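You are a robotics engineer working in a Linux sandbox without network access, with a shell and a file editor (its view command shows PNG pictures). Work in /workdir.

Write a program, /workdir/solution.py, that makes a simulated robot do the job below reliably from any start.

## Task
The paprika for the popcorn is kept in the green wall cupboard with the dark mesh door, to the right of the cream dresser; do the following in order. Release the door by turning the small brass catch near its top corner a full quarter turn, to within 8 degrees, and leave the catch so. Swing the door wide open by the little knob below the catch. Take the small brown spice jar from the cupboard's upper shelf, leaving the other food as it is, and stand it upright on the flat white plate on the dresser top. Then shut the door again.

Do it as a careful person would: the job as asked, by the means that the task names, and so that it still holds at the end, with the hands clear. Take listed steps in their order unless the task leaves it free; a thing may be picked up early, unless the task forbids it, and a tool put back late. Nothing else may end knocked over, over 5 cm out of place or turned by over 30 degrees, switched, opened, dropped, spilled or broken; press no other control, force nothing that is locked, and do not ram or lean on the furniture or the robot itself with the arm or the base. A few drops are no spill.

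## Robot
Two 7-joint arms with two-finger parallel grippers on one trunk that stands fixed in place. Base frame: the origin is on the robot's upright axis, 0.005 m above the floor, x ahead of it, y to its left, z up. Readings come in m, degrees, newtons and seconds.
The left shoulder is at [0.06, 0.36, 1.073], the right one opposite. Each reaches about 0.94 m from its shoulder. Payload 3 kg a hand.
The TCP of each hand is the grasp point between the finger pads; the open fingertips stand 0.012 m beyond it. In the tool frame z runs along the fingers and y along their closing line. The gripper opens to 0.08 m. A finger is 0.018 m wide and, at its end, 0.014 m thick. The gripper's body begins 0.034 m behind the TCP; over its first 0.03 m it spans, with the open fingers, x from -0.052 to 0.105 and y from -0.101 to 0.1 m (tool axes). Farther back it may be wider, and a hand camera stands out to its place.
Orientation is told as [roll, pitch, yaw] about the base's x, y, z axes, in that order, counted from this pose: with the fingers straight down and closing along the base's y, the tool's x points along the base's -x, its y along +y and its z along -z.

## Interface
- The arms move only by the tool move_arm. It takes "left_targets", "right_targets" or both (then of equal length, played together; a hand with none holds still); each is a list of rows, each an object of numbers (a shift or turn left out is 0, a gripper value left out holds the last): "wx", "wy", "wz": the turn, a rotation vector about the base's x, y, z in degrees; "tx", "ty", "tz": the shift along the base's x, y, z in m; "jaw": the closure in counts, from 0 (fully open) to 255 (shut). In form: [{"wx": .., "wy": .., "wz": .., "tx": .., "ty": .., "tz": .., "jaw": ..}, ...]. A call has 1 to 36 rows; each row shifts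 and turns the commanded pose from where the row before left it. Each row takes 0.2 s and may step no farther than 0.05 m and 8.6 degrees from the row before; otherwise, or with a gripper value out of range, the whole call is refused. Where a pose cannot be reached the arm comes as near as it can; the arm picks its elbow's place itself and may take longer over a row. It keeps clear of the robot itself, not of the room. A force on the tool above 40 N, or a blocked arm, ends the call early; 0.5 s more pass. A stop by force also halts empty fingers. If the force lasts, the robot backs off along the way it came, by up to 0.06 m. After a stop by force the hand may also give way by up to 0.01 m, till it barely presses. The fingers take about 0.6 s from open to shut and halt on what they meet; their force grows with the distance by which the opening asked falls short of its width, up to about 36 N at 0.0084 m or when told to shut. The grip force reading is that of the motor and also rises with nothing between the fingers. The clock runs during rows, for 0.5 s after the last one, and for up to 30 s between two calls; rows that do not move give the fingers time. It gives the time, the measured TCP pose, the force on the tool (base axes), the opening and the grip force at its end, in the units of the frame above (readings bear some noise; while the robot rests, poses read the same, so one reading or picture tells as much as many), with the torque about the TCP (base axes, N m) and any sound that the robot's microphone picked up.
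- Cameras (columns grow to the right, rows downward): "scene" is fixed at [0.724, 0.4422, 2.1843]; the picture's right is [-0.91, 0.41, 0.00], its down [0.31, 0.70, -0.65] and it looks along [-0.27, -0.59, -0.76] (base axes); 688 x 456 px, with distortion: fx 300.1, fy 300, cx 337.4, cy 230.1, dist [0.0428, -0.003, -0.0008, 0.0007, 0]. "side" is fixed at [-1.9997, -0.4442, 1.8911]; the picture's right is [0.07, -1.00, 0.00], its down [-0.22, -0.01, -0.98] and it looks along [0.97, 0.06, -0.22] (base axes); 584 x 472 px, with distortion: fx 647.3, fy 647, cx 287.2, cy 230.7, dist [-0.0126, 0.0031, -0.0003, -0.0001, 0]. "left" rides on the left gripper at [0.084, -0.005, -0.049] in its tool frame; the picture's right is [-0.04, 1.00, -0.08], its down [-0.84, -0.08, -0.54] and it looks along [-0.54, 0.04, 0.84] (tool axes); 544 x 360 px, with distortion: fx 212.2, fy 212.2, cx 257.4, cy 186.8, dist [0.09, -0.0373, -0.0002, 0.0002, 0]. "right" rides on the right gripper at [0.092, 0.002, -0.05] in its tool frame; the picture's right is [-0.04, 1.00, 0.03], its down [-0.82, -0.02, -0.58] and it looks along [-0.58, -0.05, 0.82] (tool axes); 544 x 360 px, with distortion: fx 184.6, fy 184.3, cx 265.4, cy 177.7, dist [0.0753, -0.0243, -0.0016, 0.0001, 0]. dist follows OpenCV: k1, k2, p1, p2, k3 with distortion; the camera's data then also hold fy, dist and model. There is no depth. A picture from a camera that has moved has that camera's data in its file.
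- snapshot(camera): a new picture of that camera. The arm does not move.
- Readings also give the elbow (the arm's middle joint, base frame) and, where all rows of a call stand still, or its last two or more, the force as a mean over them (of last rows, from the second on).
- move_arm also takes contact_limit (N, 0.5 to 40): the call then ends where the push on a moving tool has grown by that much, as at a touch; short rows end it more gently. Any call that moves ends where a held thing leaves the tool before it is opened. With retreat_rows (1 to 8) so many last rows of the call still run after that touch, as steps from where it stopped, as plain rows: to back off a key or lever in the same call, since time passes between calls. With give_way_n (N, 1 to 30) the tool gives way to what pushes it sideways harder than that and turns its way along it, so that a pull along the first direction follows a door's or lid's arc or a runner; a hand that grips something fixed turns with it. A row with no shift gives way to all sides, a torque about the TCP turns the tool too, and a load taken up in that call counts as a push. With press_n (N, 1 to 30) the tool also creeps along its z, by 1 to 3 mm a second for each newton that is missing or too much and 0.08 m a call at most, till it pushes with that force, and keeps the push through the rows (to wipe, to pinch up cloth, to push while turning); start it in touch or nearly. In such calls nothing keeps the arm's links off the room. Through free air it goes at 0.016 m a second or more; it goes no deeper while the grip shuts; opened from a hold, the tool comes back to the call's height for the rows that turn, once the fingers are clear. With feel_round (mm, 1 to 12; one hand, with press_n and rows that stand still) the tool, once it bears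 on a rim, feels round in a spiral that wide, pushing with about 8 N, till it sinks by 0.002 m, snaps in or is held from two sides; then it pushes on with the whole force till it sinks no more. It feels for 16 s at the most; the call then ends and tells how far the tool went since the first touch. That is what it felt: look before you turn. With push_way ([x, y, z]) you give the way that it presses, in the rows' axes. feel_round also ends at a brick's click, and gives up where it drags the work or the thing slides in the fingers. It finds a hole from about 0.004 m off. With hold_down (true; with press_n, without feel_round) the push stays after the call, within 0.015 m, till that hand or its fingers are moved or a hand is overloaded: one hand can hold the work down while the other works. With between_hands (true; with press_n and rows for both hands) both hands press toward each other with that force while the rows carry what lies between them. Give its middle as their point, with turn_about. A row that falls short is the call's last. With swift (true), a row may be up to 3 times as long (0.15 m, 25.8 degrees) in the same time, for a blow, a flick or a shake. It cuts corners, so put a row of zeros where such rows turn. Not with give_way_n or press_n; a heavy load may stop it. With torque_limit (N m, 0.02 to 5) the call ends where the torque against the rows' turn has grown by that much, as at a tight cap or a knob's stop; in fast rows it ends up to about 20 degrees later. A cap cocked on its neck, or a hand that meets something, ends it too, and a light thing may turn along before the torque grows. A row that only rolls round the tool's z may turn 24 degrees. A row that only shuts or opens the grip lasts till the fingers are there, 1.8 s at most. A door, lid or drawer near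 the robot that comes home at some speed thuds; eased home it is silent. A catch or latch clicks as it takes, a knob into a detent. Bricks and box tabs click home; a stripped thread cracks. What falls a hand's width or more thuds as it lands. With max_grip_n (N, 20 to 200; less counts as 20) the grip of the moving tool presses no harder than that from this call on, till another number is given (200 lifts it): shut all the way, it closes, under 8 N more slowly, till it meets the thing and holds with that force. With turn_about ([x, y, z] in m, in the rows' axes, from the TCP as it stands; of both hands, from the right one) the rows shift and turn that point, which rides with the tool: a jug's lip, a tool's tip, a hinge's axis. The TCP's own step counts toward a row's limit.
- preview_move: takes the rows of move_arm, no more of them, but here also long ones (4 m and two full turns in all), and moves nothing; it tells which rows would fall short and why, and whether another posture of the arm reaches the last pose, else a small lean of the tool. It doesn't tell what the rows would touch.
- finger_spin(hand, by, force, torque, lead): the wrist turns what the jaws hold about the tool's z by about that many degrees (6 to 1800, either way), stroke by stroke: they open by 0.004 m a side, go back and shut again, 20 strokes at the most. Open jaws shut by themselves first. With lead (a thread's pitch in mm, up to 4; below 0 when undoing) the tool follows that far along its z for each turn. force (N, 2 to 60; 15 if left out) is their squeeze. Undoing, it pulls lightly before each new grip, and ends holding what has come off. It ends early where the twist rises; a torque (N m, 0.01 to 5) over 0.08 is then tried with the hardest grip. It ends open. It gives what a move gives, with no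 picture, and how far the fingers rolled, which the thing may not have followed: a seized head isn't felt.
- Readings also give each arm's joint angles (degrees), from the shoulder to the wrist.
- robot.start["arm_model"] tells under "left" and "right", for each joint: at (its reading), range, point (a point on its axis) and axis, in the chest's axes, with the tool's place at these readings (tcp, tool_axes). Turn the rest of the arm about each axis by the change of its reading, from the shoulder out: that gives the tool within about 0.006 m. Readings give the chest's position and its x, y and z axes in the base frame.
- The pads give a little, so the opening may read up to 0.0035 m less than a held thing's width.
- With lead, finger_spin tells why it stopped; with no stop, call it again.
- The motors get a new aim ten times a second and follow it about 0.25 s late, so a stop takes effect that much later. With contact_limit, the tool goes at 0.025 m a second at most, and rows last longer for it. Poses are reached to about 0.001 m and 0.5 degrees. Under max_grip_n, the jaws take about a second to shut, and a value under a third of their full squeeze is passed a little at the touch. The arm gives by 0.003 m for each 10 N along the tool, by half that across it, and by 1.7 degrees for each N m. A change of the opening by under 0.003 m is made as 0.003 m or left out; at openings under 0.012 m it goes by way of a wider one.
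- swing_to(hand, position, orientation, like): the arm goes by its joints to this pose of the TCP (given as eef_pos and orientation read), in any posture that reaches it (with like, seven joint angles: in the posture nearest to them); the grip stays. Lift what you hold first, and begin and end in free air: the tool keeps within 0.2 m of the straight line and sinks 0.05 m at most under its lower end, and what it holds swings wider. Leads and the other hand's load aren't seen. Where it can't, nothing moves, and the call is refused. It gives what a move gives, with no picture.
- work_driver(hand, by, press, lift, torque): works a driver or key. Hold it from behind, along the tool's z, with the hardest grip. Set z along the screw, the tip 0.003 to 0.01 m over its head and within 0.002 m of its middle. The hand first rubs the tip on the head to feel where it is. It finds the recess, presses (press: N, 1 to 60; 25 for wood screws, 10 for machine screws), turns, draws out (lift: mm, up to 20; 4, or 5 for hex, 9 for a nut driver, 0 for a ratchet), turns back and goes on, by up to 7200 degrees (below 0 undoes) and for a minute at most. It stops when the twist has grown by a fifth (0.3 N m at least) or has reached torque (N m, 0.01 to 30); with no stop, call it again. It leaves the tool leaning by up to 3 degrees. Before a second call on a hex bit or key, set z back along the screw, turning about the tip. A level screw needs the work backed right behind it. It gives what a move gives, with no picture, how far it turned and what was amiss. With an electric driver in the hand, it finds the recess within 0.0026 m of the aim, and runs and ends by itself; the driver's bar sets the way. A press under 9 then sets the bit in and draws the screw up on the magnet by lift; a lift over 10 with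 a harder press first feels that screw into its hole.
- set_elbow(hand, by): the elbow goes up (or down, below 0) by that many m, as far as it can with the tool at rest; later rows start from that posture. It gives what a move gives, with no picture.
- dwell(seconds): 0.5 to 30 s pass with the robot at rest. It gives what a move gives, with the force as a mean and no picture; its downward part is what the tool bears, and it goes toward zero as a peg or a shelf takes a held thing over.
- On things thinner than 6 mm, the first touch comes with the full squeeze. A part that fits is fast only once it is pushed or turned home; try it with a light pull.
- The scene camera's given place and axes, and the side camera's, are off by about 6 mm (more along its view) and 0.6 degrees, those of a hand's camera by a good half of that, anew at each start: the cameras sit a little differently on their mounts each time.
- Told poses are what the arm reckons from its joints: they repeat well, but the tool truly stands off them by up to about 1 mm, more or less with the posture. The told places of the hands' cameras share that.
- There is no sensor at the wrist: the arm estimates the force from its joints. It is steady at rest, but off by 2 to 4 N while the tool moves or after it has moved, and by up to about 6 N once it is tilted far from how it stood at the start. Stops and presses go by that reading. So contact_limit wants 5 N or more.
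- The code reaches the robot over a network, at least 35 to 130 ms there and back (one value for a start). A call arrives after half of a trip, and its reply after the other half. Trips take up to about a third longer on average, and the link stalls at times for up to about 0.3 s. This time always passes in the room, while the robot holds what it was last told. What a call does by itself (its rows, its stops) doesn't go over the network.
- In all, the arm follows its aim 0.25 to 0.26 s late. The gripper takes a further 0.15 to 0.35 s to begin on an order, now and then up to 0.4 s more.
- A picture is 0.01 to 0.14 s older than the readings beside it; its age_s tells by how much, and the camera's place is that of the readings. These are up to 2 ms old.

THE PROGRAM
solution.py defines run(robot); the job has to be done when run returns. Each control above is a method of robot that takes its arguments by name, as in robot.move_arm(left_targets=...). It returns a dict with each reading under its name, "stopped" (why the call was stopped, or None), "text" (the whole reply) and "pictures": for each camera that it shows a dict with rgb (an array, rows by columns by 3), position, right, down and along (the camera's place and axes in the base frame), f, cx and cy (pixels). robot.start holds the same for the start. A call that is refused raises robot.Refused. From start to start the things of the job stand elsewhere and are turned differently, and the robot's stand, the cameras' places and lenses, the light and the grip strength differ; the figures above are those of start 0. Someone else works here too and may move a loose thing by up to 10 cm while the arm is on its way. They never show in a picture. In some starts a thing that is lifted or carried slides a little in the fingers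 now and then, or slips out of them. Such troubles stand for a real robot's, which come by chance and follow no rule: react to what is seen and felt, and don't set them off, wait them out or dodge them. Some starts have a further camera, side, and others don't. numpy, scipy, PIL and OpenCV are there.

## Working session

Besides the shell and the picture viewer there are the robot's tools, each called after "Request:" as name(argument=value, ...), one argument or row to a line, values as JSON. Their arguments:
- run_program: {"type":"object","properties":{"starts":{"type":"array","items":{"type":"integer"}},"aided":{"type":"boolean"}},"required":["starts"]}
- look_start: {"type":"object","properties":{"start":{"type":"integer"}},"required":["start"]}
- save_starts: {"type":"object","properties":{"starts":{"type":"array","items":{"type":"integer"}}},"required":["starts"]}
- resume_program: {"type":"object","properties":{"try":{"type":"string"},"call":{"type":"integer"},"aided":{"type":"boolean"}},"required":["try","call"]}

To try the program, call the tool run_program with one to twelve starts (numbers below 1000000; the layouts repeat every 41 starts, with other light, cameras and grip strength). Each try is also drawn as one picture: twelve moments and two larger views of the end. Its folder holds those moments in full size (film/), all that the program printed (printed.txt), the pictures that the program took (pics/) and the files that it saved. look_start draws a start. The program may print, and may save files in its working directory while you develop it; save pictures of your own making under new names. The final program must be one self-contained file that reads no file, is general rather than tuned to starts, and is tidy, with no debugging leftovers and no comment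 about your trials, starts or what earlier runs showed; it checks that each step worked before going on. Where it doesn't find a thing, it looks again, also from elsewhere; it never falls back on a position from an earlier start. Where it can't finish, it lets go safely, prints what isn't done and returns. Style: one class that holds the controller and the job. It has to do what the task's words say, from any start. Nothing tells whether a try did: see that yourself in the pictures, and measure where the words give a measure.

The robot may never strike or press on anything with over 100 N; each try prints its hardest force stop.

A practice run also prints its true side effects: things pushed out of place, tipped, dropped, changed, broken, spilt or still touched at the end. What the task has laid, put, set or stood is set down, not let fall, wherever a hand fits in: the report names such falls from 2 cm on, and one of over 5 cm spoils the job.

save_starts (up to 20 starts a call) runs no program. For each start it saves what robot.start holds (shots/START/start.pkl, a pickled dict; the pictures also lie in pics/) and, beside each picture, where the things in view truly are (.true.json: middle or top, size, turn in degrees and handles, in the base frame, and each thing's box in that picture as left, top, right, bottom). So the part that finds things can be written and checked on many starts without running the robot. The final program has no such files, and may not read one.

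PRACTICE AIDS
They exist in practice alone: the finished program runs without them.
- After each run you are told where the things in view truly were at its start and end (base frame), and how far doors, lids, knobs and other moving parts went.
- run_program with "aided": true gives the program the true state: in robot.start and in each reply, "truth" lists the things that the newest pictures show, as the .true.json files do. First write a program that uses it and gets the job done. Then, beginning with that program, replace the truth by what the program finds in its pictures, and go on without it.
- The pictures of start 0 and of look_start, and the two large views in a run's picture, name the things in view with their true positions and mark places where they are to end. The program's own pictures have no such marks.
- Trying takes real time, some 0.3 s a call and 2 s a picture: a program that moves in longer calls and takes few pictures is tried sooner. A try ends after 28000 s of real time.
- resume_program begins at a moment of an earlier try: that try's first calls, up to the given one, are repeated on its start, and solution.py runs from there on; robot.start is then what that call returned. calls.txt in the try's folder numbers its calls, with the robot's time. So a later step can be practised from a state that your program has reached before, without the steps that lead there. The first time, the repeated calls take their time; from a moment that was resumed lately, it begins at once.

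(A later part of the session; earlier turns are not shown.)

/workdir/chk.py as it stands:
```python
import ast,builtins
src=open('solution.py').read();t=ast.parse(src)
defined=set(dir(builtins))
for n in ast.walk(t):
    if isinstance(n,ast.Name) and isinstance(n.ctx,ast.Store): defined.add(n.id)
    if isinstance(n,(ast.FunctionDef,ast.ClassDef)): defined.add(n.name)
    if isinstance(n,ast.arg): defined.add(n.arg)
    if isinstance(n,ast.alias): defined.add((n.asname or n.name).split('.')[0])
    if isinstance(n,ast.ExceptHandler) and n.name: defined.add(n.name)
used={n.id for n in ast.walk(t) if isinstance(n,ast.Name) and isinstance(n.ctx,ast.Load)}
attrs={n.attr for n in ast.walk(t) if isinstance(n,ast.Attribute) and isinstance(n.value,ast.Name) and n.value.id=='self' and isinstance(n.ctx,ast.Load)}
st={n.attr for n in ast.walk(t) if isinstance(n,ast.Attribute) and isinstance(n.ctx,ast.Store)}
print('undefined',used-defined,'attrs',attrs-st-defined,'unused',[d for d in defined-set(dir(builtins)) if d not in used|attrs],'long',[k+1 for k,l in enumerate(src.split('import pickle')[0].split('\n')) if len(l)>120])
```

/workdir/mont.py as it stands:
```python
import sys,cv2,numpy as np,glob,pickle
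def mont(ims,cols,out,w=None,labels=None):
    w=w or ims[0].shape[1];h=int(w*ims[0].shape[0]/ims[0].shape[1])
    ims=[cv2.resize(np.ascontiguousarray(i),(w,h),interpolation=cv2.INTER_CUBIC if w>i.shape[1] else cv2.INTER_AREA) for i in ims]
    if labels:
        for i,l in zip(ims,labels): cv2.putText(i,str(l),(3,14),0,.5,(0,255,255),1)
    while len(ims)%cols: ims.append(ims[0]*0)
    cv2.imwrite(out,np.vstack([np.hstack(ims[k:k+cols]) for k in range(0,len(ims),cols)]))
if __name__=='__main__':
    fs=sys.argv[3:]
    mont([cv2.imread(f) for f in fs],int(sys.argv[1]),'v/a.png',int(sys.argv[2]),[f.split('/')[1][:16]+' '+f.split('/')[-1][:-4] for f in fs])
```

Request:
run_program(
  starts=[138,139,140,141,142,143,144,145,146,147],
)

```text
start 138: the program ran to its end; ended at 431 s after 172 calls; force stops 0; side effects: none; picture: runs/091_start138/film.png
truly, at the start (base frame, m): meat safe catch middle [0.611, -0.799, 1.502], turned to -0.0 degrees (shut 0.0, open 90.0); meat safe door middle [0.416, -0.823, 1.422], turned to 0.0 degrees (shut 0.0, open 105.0); spice jar middle [0.276, -0.886, 1.468], turned -34.0 degrees; enamel plate middle [0.591, 0.061, 0.872], turned 179.0 degrees; lard pot middle [0.891, 0.508, 1.44], turned -89.0 degrees; grater crank middle [0.638, 0.459, 0.95], turned to 0.0 degrees (shut 0.0, open 360.0); lard pot lid middle [0.891, 0.508, 1.455], turned -89.0 degrees; cheese wheel middle [0.38, -0.959, 1.255], turned 172.0 degrees; sunflower oil bottle middle [0.913, 0.383, 1.559], turned -89.0 degrees
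truly, at the end (base frame, m): meat safe catch middle [0.626, -0.799, 1.518], turned to 90.0 degrees (shut 0.0, open 90.0); meat safe door middle [0.416, -0.823, 1.422], turned to -0.0 degrees (shut 0.0, open 105.0); spice jar middle [0.59, 0.062, 0.904], turned 86.0 degrees; enamel plate middle [0.591, 0.061, 0.872], turned 179.0 degrees; dry salami middle [0.515, -0.907, 1.451], turned 171.0 degrees; lard pot middle [0.891, 0.508, 1.44], turned -89.0 degrees; grater crank middle [0.638, 0.459, 0.95], turned to 0.0 degrees (shut 0.0, open 360.0); lard pot lid middle [0.891, 0.508, 1.455], turned -89.0 degrees; dry salami middle [0.446, -0.975, 1.451], turned 157.0 degrees; sunflower oil bottle middle [0.913, 0.383, 1.559], turned -89.0 degrees; ham sandwich middle [0.532, -0.937, 1.235]; napkin ring drawer middle [0.906, -0.533, 1.318], slid to 0.0 (shut 0.0, open 0.122); tea ball drawer middle [0.907, -0.646, 1.318], slid to 0.0 (shut 0.0, open 0.122); cheese wheel middle [0.38, -0.959, 1.255], turned 172.0 degrees
truly, parts that move: meat safe catch turns from 0 (shut) to 90 (open) degrees: -0 at the start, -0 to 90 on the way, 90 at the end; meat safe door turns from 0 (shut) to 105 (open) degrees: 0 at the start, 0 to 105 on the way, -0 at the end; grater crank turns from 0 (shut) to 360 (open) degrees: 0 at the start, 0 to 0 on the way, 0 at the end; dial scale pan slides from 0 (shut) to 30 (open) mm: 0 at the start, 0 to 0 on the way, 0 at the end; napkin ring drawer slides from 0 (shut) to 122 (open) mm: 0 at the start, 0 to 0 on the way, 0 at the end; egg cup drawer slides from 0 (shut) to 122 (open) mm: 0 at the start, 0 to 0 on the way, 0 at the end; tea ball drawer slides from 0 (shut) to 122 (open) mm: 0 at the start, 0 to 0 on the way, 0 at the end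; calendar weekday dial turns from 0 (shut) to 270 (open) degrees: 99.6 at the start, 99.6 to 99.6 on the way, 99.6 at the end

start 139: the program ran to its end; ended at 455 s after 174 calls; force stops 0; side effects: none; picture: runs/091_start139/film.png
truly, at the start (base frame, m): meat safe catch middle [0.652, -0.8, 1.502], turned to -0.0 degrees (shut 0.0, open 90.0); meat safe door middle [0.456, -0.822, 1.421], turned to 0.0 degrees (shut 0.0, open 105.0); spice jar middle [0.371, -0.899, 1.47], turned -177.0 degrees; enamel plate middle [0.667, 0.079, 0.872], turned 1.0 degrees; cheese wheel middle [0.367, -1.003, 1.252], turned 133.0 degrees; grater crank middle [0.684, 0.459, 0.949], turned to 0.0 degrees (shut 0.0, open 360.0); lard pot middle [0.937, 0.506, 1.439], turned -89.0 degrees; lard pot lid middle [0.937, 0.506, 1.455], turned -89.0 degrees; ham sandwich middle [0.572, -0.937, 1.235]; dry salami middle [0.58, -0.887, 1.451], turned -165.0 degrees; sunflower oil bottle middle [0.959, 0.382, 1.558], turned -89.0 degrees; sandwich press lid middle [-0.07, -0.811, 0.945], turned to -0.0 degrees (shut 0.0, open 100.0)
truly, at the end (base frame, m): meat safe catch middle [0.667, -0.8, 1.517], turned to 90.0 degrees (shut 0.0, open 90.0); meat safe door middle [0.456, -0.822, 1.421], turned to -0.0 degrees (shut 0.0, open 105.0); spice jar middle [0.661, 0.077, 0.907], turned -76.0 degrees; enamel plate middle [0.667, 0.079, 0.872], turned 1.0 degrees; dry salami middle [0.58, -0.887, 1.451], turned -165.0 degrees; grater crank middle [0.684, 0.459, 0.949], turned to 0.0 degrees (shut 0.0, open 360.0); dry salami middle [0.549, -0.993, 1.451], turned -180.0 degrees; ham sandwich middle [0.572, -0.937, 1.235]; lard pot middle [0.937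, 0.506, 1.439], turned -89.0 degrees; lard pot lid middle [0.937, 0.506, 1.455], turned -89.0 degrees; napkin ring drawer middle [0.948, -0.534, 1.318], slid to 0.0 (shut 0.0, open 0.122); tea ball drawer middle [0.949, -0.647, 1.318], slid to 0.0 (shut 0.0, open 0.122); sunflower oil bottle middle [0.959, 0.382, 1.558], turned -89.0 degrees
truly, parts that move: meat safe catch turns from 0 (shut) to 90 (open) degrees: -0 at the start, -0 to 90 on the way, 90 at the end; meat safe door turns from 0 (shut) to 105 (open) degrees: 0 at the start, 0 to 105 on the way, -0 at the end; grater crank turns from 0 (shut) to 360 (open) degrees: 0 at the start, 0 to 0 on the way, 0 at the end; sandwich press lid turns from 0 (shut) to 100 (open) degrees: -0 at the start, -0 to -0 on the way, -0 at the end; dial scale pan slides from 0 (shut) to 30 (open) mm: 0 at the start, 0 to 0 on the way, 0 at the end; tea ball drawer slides from 0 (shut) to 122 (open) mm: 0 at the start, 0 to 0 on the way, 0 at the end; napkin ring drawer slides from 0 (shut) to 122 (open) mm: 0 at the start, 0 to 0 on the way, 0 at the end; calendar weekday dial turns from 0 (shut) to 270 (open) degrees: 211.2 at the start, 211.2 to 211.2 on the way, 211.2 at the end

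start 140: the program ran to its end; ended at 414 s after 163 calls; force stops 0; side effects: none; picture: runs/091_start140/film.png
truly, at the start (base frame, m): meat safe catch middle [0.567, -0.847, 1.504], turned to -0.0 degrees (shut 0.0, open 90.0); meat safe door middle [0.371, -0.861, 1.423], turned to 0.0 degrees (shut 0.0, open 105.0); spice jar middle [0.486, -0.909, 1.471], turned 7.0 degrees; enamel plate middle [0.62, 0.03, 0.874], turned -2.0 degrees; grater crank middle [0.653, 0.409, 0.951], turned to 0.0 degrees (shut 0.0, open 360.0); cheese wheel middle [0.321, -0.982, 1.258], turned -134.0 degrees; lard pot middle [0.909, 0.446, 1.441], turned -92.0 degrees; lard pot lid middle [0.909, 0.446, 1.457], turned -92.0 degrees; sunflower oil bottle middle [0.925, 0.32, 1.56], turned -92.0 degrees
truly, at the end (base frame, m): meat safe catch middle [0.582, -0.847, 1.519], turned to 90.0 degrees (shut 0.0, open 90.0); meat safe door middle [0.371, -0.861, 1.423], turned to -0.0 degrees (shut 0.0, open 105.0); spice jar middle [0.62, -0.028, 0.907], turned 70.0 degrees; enamel plate middle [0.623, -0.021, 0.874], turned -3.0 degrees; dry salami middle [0.467, -0.974, 1.452], turned 175.0 degrees; grater crank middle [0.653, 0.409, 0.951], turned to 0.0 degrees (shut 0.0, open 360.0); lard pot middle [0.909, 0.446, 1.441], turned -92.0 degrees; lard pot lid middle [0.909, 0.446, 1.457], turned -92.0 degrees; dry salami middle [0.455, -1.042, 1.452], turned 178.0 degrees; ham sandwich middle [0.481, -0.98, 1.237]; sunflower oil bottle middle [0.925, 0.32, 1.56], turned -92.0 degrees; cheese wheel middle [0.321, -0.982, 1.258], turned -134.0 degrees; napkin ring drawer middle [0.874, -0.594, 1.32], slid to 0.0 (shut 0.0, open 0.122); tea ball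 drawer middle [0.87, -0.707, 1.32], slid to 0.0 (shut 0.0, open 0.122)
truly, parts that move: meat safe catch turns from 0 (shut) to 90 (open) degrees: -0 at the start, -0 to 90 on the way, 90 at the end; meat safe door turns from 0 (shut) to 105 (open) degrees: 0 at the start, 0 to 105 on the way, -0 at the end; grater crank turns from 0 (shut) to 360 (open) degrees: 0 at the start, 0 to 0 on the way, 0 at the end; dial scale pan slides from 0 (shut) to 30 (open) mm: 0 at the start, 0 to 0 on the way, 0 at the end; egg cup drawer slides from 0 (shut) to 122 (open) mm: 0 at the start, 0 to 0 on the way, 0 at the end; tea ball drawer slides from 0 (shut) to 122 (open) mm: 0 at the start, 0 to 0 on the way, 0 at the end; napkin ring drawer slides from 0 (shut) to 122 (open) mm: 0 at the start, 0 to 0 on the way, 0 at the end; calendar weekday dial turns from 0 (shut) to 270 (open) degrees: 72.2 at the start, 72.2 to 72.2 on the way, 72.2 at the end

start 141: the program ran to its end; ended at 442 s after 193 calls; force stops 0; side effects: none; picture: runs/091_start141/film.png
truly, at the start (base frame, m): meat safe catch middle [0.581, -0.869, 1.496], turned to -0.0 degrees (shut 0.0, open 90.0); meat safe door middle [0.385, -0.874, 1.415], turned to 0.0 degrees (shut 0.0, open 105.0); spice jar middle [0.29, -1.064, 1.466], turned -128.0 degrees; enamel plate middle [0.677, 0.004, 0.866], turned -5.0 degrees; cheese wheel middle [0.327, -0.971, 1.248], turned 124.0 degrees; grater crank middle [0.729, 0.381, 0.943], turned to 0.0 degrees (shut 0.0, open 360.0); lard pot middle [0.986, 0.405, 1.433], turned -95.0 degrees; lard pot lid middle [0.986, 0.405, 1.449], turned -95.0 degrees
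truly, at the end (base frame, m): meat safe catch middle [0.597, -0.87, 1.511], turned to 90.0 degrees (shut 0.0, open 90.0); meat safe door middle [0.385, -0.874, 1.415], turned to 0.0 degrees (shut 0.0, open 105.0); spice jar middle [0.68, 0.004, 0.902], turned -35.0 degrees; enamel plate middle [0.677, 0.004, 0.866], turned -5.0 degrees; dry salami middle [0.441, -0.981, 1.444], turned 168.0 degrees; grater crank middle [0.729, 0.381, 0.943], turned to 0.0 degrees (shut 0.0, open 360.0); dry salami middle [0.492, -1.059, 1.444], turned 176.0 degrees; ham sandwich middle [0.489, -0.999, 1.229]; cheese wheel middle [0.327, -0.971, 1.248], turned 124.0 degrees; napkin ring drawer middle [0.9, -0.632, 1.312], slid to 0.0 (shut 0.0, open 0.122); tea ball drawer middle [0.891, -0.745, 1.312], slid to 0.0 (shut 0.0, open 0.122); lard pot middle [0.986, 0.405, 1.433], turned -95.0 degrees; lard pot lid middle [0.986, 0.405, 1.449], turned -95.0 degrees
truly, parts that move: meat safe catch turns from 0 (shut) to 90 (open) degrees: -0 at the start, -0 to 90 on the way, 90 at the end; meat safe door turns from 0 (shut) to 105 (open) degrees: 0 at the start, 0 to 105 on the way, 0 at the end; grater crank turns from 0 (shut) to 360 (open) degrees: 0 at the start, 0 to 0 on the way, 0 at the end; dial scale pan slides from 0 (shut) to 30 (open) mm: 0 at the start, 0 to 0 on the way, 0 at the end; tea ball drawer slides from 0 (shut) to 122 (open) mm: 0 at the start, 0 to 0 on the way, 0 at the end; napkin ring drawer slides from 0 (shut) to 122 (open) mm: 0 at the start, 0 to 0 on the way, 0 at the end; calendar weekday dial turns from 0 (shut) to 270 (open) degrees: 45 at the start, 45 to 45 on the way, 45 at the end; calendar month dial turns from 0 (shut) to 308 (open) degrees: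 93.5 at the start, 93.5 to 93.5 on the way, 93.5 at the end

start 142: the program ran to its end; ended at 387 s after 153 calls; force stops 0; side effects: none; picture: runs/091_start142/film.png
truly, at the start (base frame, m): meat safe catch middle [0.648, -0.818, 1.506], turned to -0.0 degrees (shut 0.0, open 90.0); meat safe door middle [0.452, -0.835, 1.426], turned to 0.0 degrees (shut 0.0, open 105.0); spice jar middle [0.295, -0.941, 1.471], turned -180.0 degrees; enamel plate middle [0.651, -0.033, 0.876], turned -4.0 degrees; cheese wheel middle [0.42, -1.011, 1.256], turned -158.0 degrees; dry salami middle [0.505, -0.897, 1.455], turned 168.0 degrees; grater crank middle [0.716, 0.439, 0.954], turned to 0.0 degrees (shut 0.0, open 360.0); ham sandwich middle [0.564, -0.954, 1.239]; lard pot middle [0.971, 0.479, 1.444], turned -91.0 degrees; lard pot lid middle [0.971, 0.479, 1.459], turned -91.0 degrees; sandwich press lid middle [-0.074, -0.809, 0.949], turned to -0.0 degrees (shut 0.0, open 100.0)
truly, at the end (base frame, m): meat safe catch middle [0.663, -0.819, 1.522], turned to 90.0 degrees (shut 0.0, open 90.0); meat safe door middle [0.452, -0.835, 1.426], turned to -0.0 degrees (shut 0.0, open 105.0); spice jar middle [0.665, -0.04, 0.907], turned -72.0 degrees; enamel plate middle [0.651, -0.033, 0.876], turned -4.0 degrees; dry salami middle [0.505, -0.897, 1.455], turned 168.0 degrees; grater crank middle [0.716, 0.439, 0.954], turned to 0.0 degrees (shut 0.0, open 360.0); dry salami middle [0.539, -1.009, 1.455], turned 179.0 degrees; ham sandwich middle [0.564, -0.954, 1.239]; napkin ring drawer middle [0.951, -0.562, 1.322], slid to 0.0 (shut 0.0, open 0.122); tea ball drawer middle [0.949, -0.674, 1.322], slid to 0.0 (shut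 0.0, open 0.122); lard pot middle [0.971, 0.479, 1.444], turned -91.0 degrees; lard pot lid middle [0.971, 0.479, 1.459], turned -91.0 degrees
truly, parts that move: meat safe catch turns from 0 (shut) to 90 (open) degrees: -0 at the start, -0 to 90 on the way, 90 at the end; meat safe door turns from 0 (shut) to 105 (open) degrees: 0 at the start, 0 to 105 on the way, -0 at the end; grater crank turns from 0 (shut) to 360 (open) degrees: 0 at the start, 0 to 0 on the way, 0 at the end; sandwich press lid turns from 0 (shut) to 100 (open) degrees: -0 at the start, -0 to -0 on the way, -0 at the end; tea ball drawer slides from 0 (shut) to 122 (open) mm: 0 at the start, 0 to 0 on the way, 0 at the end; napkin ring drawer slides from 0 (shut) to 122 (open) mm: 0 at the start, 0 to 0 on the way, 0 at the end; calendar weekday dial turns from 0 (shut) to 270 (open) degrees: 97.7 at the start, 97.7 to 97.7 on the way, 97.7 at the end; calendar month dial turns from 0 (shut) to 308 (open) degrees: 187.1 at the start, 187.1 to 187.1 on the way, 187.1 at the end

start 143: the program ran to its end; ended at 427 s after 178 calls; force stops 0; side effects: none; picture: runs/091_start143/film.png
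truly, at the start (base frame, m): meat safe catch middle [0.561, -0.86, 1.508], turned to -0.0 degrees (shut 0.0, open 90.0); meat safe door middle [0.365, -0.874, 1.427], turned to 0.0 degrees (shut 0.0, open 105.0); spice jar middle [0.295, -0.934, 1.475], turned -99.0 degrees; enamel plate middle [0.616, 0.017, 0.878], turned -2.0 degrees; grater crank middle [0.651, 0.396, 0.955], turned to 0.0 degrees (shut 0.0, open 360.0); lard pot lid middle [0.906, 0.432, 1.461], turned -92.0 degrees; cheese wheel middle [0.309, -0.998, 1.262], turned 128.0 degrees; sunflower oil bottle middle [0.922, 0.306, 1.564], turned -92.0 degrees; biscuit drawer middle [0.913, 0.625, 1.331], slid to 0.0 (shut 0.0, open 0.121); dry salami middle [0.44, -0.959, 1.458], turned 152.0 degrees
truly, at the end (base frame, m): meat safe catch middle [0.577, -0.861, 1.523], turned to 90.0 degrees (shut 0.0, open 90.0); meat safe door middle [0.365, -0.874, 1.427], turned to 0.0 degrees (shut 0.0, open 105.0); spice jar middle [0.611, 0.018, 0.911], turned -10.0 degrees; enamel plate middle [0.616, 0.017, 0.878], turned -2.0 degrees; dry salami middle [0.44, -0.959, 1.458], turned 152.0 degrees; grater crank middle [0.651, 0.396, 0.955], turned to 0.0 degrees (shut 0.0, open 360.0); lard pot lid middle [0.906, 0.432, 1.461], turned -92.0 degrees; dry salami middle [0.448, -1.055, 1.458], turned 178.0 degrees; ham sandwich middle [0.475, -0.994, 1.241]; sunflower oil bottle middle [0.922, 0.306, 1.564], turned -92.0 degrees; biscuit drawer middle [0.913, 0.625, 1.331], slid to 0.0 (shut 0.0, open 0.121); cheese wheel middle [0.309, -0.998, 1.262], turned 128.0 degrees; napkin ring drawer middle [0.869, -0.608, 1.324], slid to 0.0 (shut 0.0, open 0.122); tea ball drawer middle [0.865, -0.721, 1.324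], slid to 0.0 (shut 0.0, open 0.122)
truly, parts that move: meat safe catch turns from 0 (shut) to 90 (open) degrees: -0 at the start, -0 to 90 on the way, 90 at the end; meat safe door turns from 0 (shut) to 105 (open) degrees: 0 at the start, 0 to 105 on the way, 0 at the end; grater crank turns from 0 (shut) to 360 (open) degrees: 0 at the start, 0 to 0 on the way, 0 at the end; biscuit drawer slides from 0 (shut) to 121 (open) mm: 0 at the start, 0 to 0 on the way, 0 at the end; dial scale pan slides from 0 (shut) to 30 (open) mm: 0 at the start, 0 to 0 on the way, 0 at the end; cake candle drawer slides from 0 (shut) to 122 (open) mm: 0 at the start, 0 to 0 on the way, 0 at the end; egg cup drawer slides from 0 (shut) to 122 (open) mm: 0 at the start, 0 to 0 on the way, 0 at the end; napkin ring drawer slides from 0 (shut) to 122 (open) mm: 0 at the start, 0 to 0 on the way, 0 at the end

start 144: the program ran to its end; ended at 429 s after 182 calls; force stops 0; side effects: none; picture: runs/091_start144/film.png
truly, at the start (base frame, m): meat safe catch middle [0.533, -0.903, 1.51], turned to -0.0 degrees (shut 0.0, open 90.0); meat safe door middle [0.336, -0.901, 1.429], turned to 0.0 degrees (shut 0.0, open 105.0); spice jar middle [0.227, -1.046, 1.478], turned 97.0 degrees; enamel plate middle [0.654, -0.032, 0.88], turned -6.0 degrees; cheese wheel middle [0.26, -0.989, 1.263], turned -133.0 degrees; dry salami middle [0.385, -0.982, 1.459], turned 165.0 degrees; ham sandwich middle [0.437, -1.029, 1.243]; grater crank middle [0.718, 0.343, 0.957], turned to 0.0 degrees (shut 0.0, open 360.0); dry salami middle [0.404, -1.089, 1.459], turned 175.0 degrees; lard pot middle [0.975, 0.359, 1.447], turned -96.0 degrees; lard pot lid middle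 [0.975, 0.359, 1.463], turned -96.0 degrees
truly, at the end (base frame, m): meat safe catch middle [0.548, -0.904, 1.525], turned to 90.0 degrees (shut 0.0, open 90.0); meat safe door middle [0.336, -0.901, 1.429], turned to -0.0 degrees (shut 0.0, open 105.0); spice jar middle [0.65, -0.03, 0.914], turned 180.0 degrees; enamel plate middle [0.654, -0.032, 0.88], turned -6.0 degrees; dry salami middle [0.385, -0.982, 1.459], turned 165.0 degrees; grater crank middle [0.718, 0.343, 0.957], turned to 0.0 degrees (shut 0.0, open 360.0); cheese wheel middle [0.26, -0.989, 1.263], turned -133.0 degrees; ham sandwich middle [0.437, -1.029, 1.243]; dry salami middle [0.404, -1.089, 1.459], turned 175.0 degrees; lard pot middle [0.975, 0.359, 1.447], turned -96.0 degrees; napkin ring drawer middle [0.859, -0.675, 1.326], slid to 0.0 (shut 0.0, open 0.122); lard pot lid middle [0.975, 0.359, 1.463], turned -96.0 degrees; tea ball drawer middle [0.846, -0.787, 1.326], slid to 0.0 (shut 0.0, open 0.122)
truly, parts that move: meat safe catch turns from 0 (shut) to 90 (open) degrees: -0 at the start, -0 to 90 on the way, 90 at the end; meat safe door turns from 0 (shut) to 105 (open) degrees: 0 at the start, 0 to 105 on the way, -0 at the end; grater crank turns from 0 (shut) to 360 (open) degrees: 0 at the start, 0 to 0 on the way, 0 at the end; dial scale pan slides from 0 (shut) to 30 (open) mm: 0 at the start, 0 to 0 on the way, 0 at the end; cake candle drawer slides from 0 (shut) to 122 (open) mm: 0 at the start, 0 to 0 on the way, 0 at the end; egg cup drawer slides from 0 (shut) to 122 (open) mm: 0 at the start, 0 to 0 on the way, 0 at the end; tea ball drawer slides from 0 (shut) to 122 (open) mm: 0 at the start, 0 to 0 on the way, 0 at the end; napkin ring drawer slides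 from 0 (shut) to 122 (open) mm: 0 at the start, 0 to 0 on the way, 0 at the end

start 145: the program ran to its end; ended at 428 s after 175 calls; force stops 0; side effects: none; picture: runs/091_start145/film.png
truly, at the start (base frame, m): 
truly, at the end (base frame, m): 
truly, parts that move: meat safe catch turns from 0 (shut) to 90 (open) degrees: -0 at the start, -0 to 90 on the way, 90 at the end; meat safe door turns from 0 (shut) to 105 (open) degrees: 0 at the start, 0 to 105 on the way, 69.5 at the end; grater crank turns from 0 (shut) to 360 (open) degrees: 0 at the start, 0 to 0 on the way, 0 at the end; dial scale pan slides from 0 (shut) to 30 (open) mm: 0 at the start, 0 to 0 on the way, 0 at the end; egg cup drawer slides from 0 (shut) to 122 (open) mm: 0 at the start, 0 to 0 on the way, 0 at the end; cake candle drawer slides from 0 (shut) to 122 (open) mm: 0 at the start, 0 to 0 on the way, 0 at the end; napkin ring drawer slides from 0 (shut) to 122 (open) mm: 0 at the start, 0 to 0 on the way, 0 at the end; tea ball drawer slides from 0 (shut) to 122 (open) mm: 0 at the start, 0 to 0 on the way, 0 at the end

start 146: the program ran to its end; ended at 425 s after 167 calls; force stops 0; side effects: none; picture: runs/091_start146/film.png
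truly, at the start (base frame, m): meat safe catch middle [0.64, -0.77, 1.496], turned to -0.0 degrees (shut 0.0, open 90.0); meat safe door middle [0.444, -0.782, 1.415], turned to 0.0 degrees (shut 0.0, open 105.0); spice jar middle [0.369, -0.937, 1.464], turned 152.0 degrees; enamel plate middle [0.702, 0.106, 0.866], turned -2.0 degrees; cheese wheel middle [0.395, -0.908, 1.248], turned -150.0 degrees; grater crank middle [0.739, 0.485, 0.943], turned to 0.0 degrees (shut 0.0, open 360.0); sandwich press lid middle [-0.081, -0.744, 0.939], turned to -0.0 degrees (shut 0.0, open 100.0)
truly, at the end (base frame, m): meat safe catch middle [0.655, -0.771, 1.511], turned to 90.0 degrees (shut 0.0, open 90.0); meat safe door middle [0.444, -0.782, 1.415], turned to -0.0 degrees (shut 0.0, open 105.0); spice jar middle [0.699, 0.115, 0.9], turned -149.0 degrees; enamel plate middle [0.702, 0.106, 0.866], turned -2.0 degrees; dry salami middle [0.565, -0.85, 1.445], turned 170.0 degrees; dry salami middle [0.528, -0.935, 1.445], turned -172.0 degrees; ham sandwich middle [0.553, -0.903, 1.229]; grater crank middle [0.739, 0.485, 0.943], turned to 0.0 degrees (shut 0.0, open 360.0); cheese wheel middle [0.395, -0.908, 1.248], turned -150.0 degrees; napkin ring drawer middle [0.95, -0.521, 1.312], slid to 0.0 (shut 0.0, open 0.122); tea ball drawer middle [0.945, -0.634, 1.312], slid to 0.0 (shut 0.0, open 0.122)
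truly, parts that move: meat safe catch turns from 0 (shut) to 90 (open) degrees: -0 at the start, -0 to 90 on the way, 90 at the end; meat safe door turns from 0 (shut) to 105 (open) degrees: 0 at the start, 0 to 105 on the way, -0 at the end; grater crank turns from 0 (shut) to 360 (open) degrees: 0 at the start, 0 to 0 on the way, 0 at the end; sandwich press lid turns from 0 (shut) to 100 (open) degrees: -0 at the start, -0 to -0 on the way, -0 at the end; tea ball drawer slides from 0 (shut) to 122 (open) mm: 0 at the start, 0 to 0 on the way, 0 at the end; napkin ring drawer slides from 0 (shut) to 122 (open) mm: 0 at the start, 0 to 0 on the way, 0 at the end; calendar weekday dial turns from 0 (shut) to 270 (open) degrees: 164.8 at the start, 164.8 to 164.8 on the way, 164.8 at the end; dial scale pan slides from 0 (shut) to 30 (open) mm: 0 at the start, 0 to 0 on the way, 0 at the end

start 147: the program ran to its end; ended at 397 s after 162 calls; force stops 0; side effects: none; picture: runs/091_start147/film.png
truly, at the start (base frame, m): meat safe catch middle [0.643, -0.774, 1.508], turned to -0.0 degrees (shut 0.0, open 90.0); meat safe door middle [0.447, -0.792, 1.428], turned to 0.0 degrees (shut 0.0, open 105.0); spice jar middle [0.352, -0.924, 1.477], turned 91.0 degrees; enamel plate middle [0.678, 0.104, 0.878], turned -1.0 degrees; cheese wheel middle [0.395, -0.877, 1.26], turned 120.0 degrees; grater crank middle [0.704, 0.483, 0.956], turned to 0.0 degrees (shut 0.0, open 360.0); sandwich press lid middle [-0.079, -0.769, 0.951], turned to -0.0 degrees (shut 0.0, open 100.0); lard pot middle [0.959, 0.525, 1.446], turned -91.0 degrees; lard pot lid middle [0.959, 0.525, 1.461], turned -91.0 degrees
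truly, at the end (base frame, m): meat safe catch middle [0.658, -0.774, 1.524], turned to 90.0 degrees (shut 0.0, open 90.0); meat safe door middle [0.447, -0.792, 1.428], turned to -0.0 degrees (shut 0.0, open 105.0); spice jar middle [0.676, 0.1, 0.913], turned -153.0 degrees; enamel plate middle [0.678, 0.104, 0.878], turned -1.0 degrees; dry salami middle [0.566, -0.85, 1.457], turned 149.0 degrees; grater crank middle [0.704, 0.483, 0.956], turned to 0.0 degrees (shut 0.0, open 360.0); dry salami middle [0.508, -0.966, 1.457], turned -171.0 degrees; cheese wheel middle [0.395, -0.877, 1.26], turned 120.0 degrees; ham sandwich middle [0.56, -0.91, 1.241]; napkin ring drawer middle [0.945, -0.516, 1.324], slid to 0.0 (shut 0.0, open 0.122); tea ball drawer middle [0.943, -0.628, 1.324], slid to 0.0 (shut 0.0, open 0.122); lard pot middle [0.959, 0.525, 1.446], turned -91.0 degrees; lard pot lid middle [0.959, 0.525, 1.461], turned -91.0 degrees
truly, parts that move: meat safe catch turns from 0 (shut) to 90 (open) degrees: -0 at the start, -0 to 90 on the way, 90 at the end; meat safe door turns from 0 (shut) to 105 (open) degrees: 0 at the start, 0 to 105 on the way, -0 at the end; grater crank turns from 0 (shut) to 360 (open) degrees: 0 at the start, 0 to 0 on the way, 0 at the end; sandwich press lid turns from 0 (shut) to 100 (open) degrees: -0 at the start, -0 to -0 on the way, -0 at the end; dial scale pan slides from 0 (shut) to 30 (open) mm: 0 at the start, 0 to 0 on the way, 0 at the end; tea ball drawer slides from 0 (shut) to 122 (open) mm: 0 at the start, 0 to 0 on the way, 0 at the end; napkin ring drawer slides from 0 (shut) to 122 (open) mm: 0 at the start, 0 to 0 on the way, 0 at the end; egg cup drawer slides from 0 (shut) to 122 (open) mm: 0 at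 the start, 0 to 0 on the way, 0 at the end
```

View /workdir/runs/091_start145/film.png

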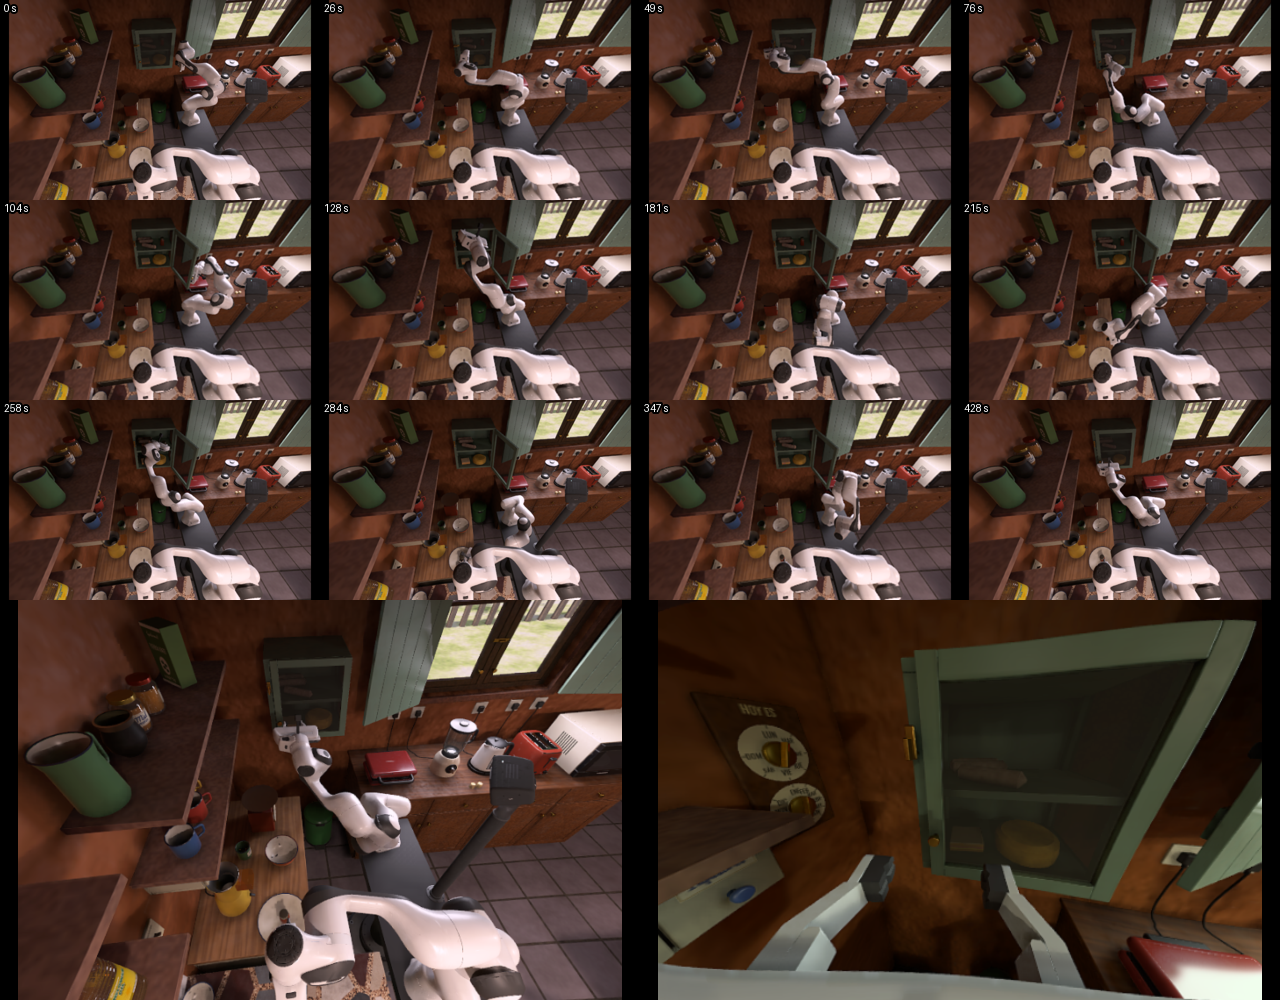

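```bash
cd /workdir && for s in $(seq 138 147); do echo "$s: $(cat runs/091_start$s/printed.txt)"; done; tail -22 runs/091_start145/calls.txt | tr '\n' ';'; ls runs/091_start145/film; python mont.py 4 380 $(for s in $(seq 138 147); do ls runs/091_start$s/pics/*.png | awk '/scene/{n=NR} {a[NR]=$0} END{print a[n+1]; print a[NR]}'; done)
```

```text
138: 
139: 
140: 
141: 
142: 
143: 
144: 
145: 
146: 
147: 
154 381.8 s set_elbow;155 383.2 s move_arm;156 383.3 s snapshot;157 387.2 s move_arm;158 388.9 s move_arm;159 391.3 s move_arm;160 393.7 s move_arm;161 396.1 s move_arm;162 398.3 s move_arm;163 400.4 s move_arm;164 402.6 s move_arm;165 406.0 s move_arm;166 408.4 s move_arm;167 409.6 s move_arm;168 409.7 s snapshot;169 415.0 s move_arm;170 418.8 s move_arm;171 420.0 s set_elbow;172 425.4 s move_arm;173 426.2 s move_arm;174 426.3 s snapshot;175 427.9 s move_arm;00_0s.png
01_26s.png
02_49s.png
03_76s.png
04_104s.png
05_128s.png
06_181s.png
07_215s.png
08_258s.png
09_284s.png
10_347s.png
11_428s.png
```

View /workdir/v/a.png

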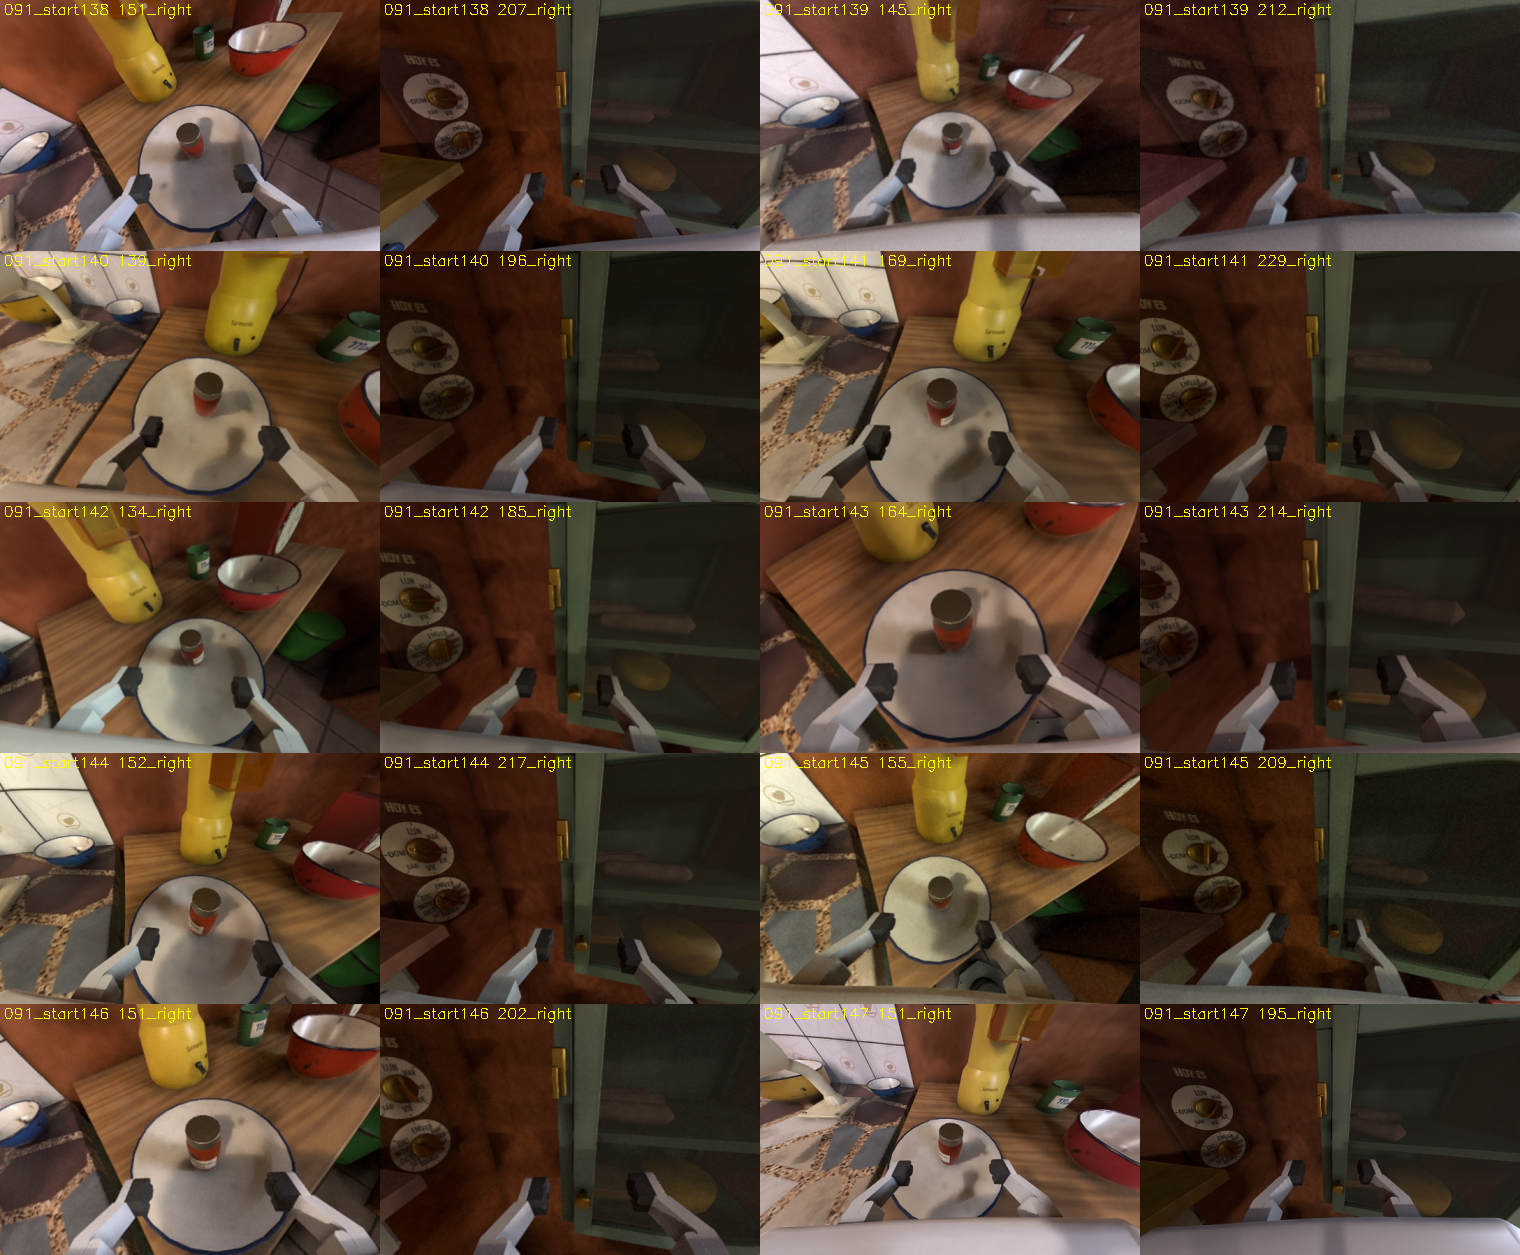

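```bash
cd /workdir && cmp solution.py runs/091_start147/solution.py && echo "same as tried" && python chk.py; grep -nE 'print\(|open\(|truth|pickle|imwrite|np\.(save|load)|^import|^from|^class' solution.py; tail -4 solution.py
```

```text
same as tried
undefined set() attrs set() unused ['__init__', 'run', '_'] long []
9:import cv2
10:import numpy as np
11:from scipy import ndimage, optimize, special
12:from scipy.spatial.transform import Rotation
377:class PaprikaJob:
426:                print(f"At {reading['time_s']:.0f} s: {line}")
1537:            print(f"Not done: {name} ({trouble}).")
1547:            print("Not done: the steps after that one.")


def run(robot):
    PaprikaJob(robot).run()
```

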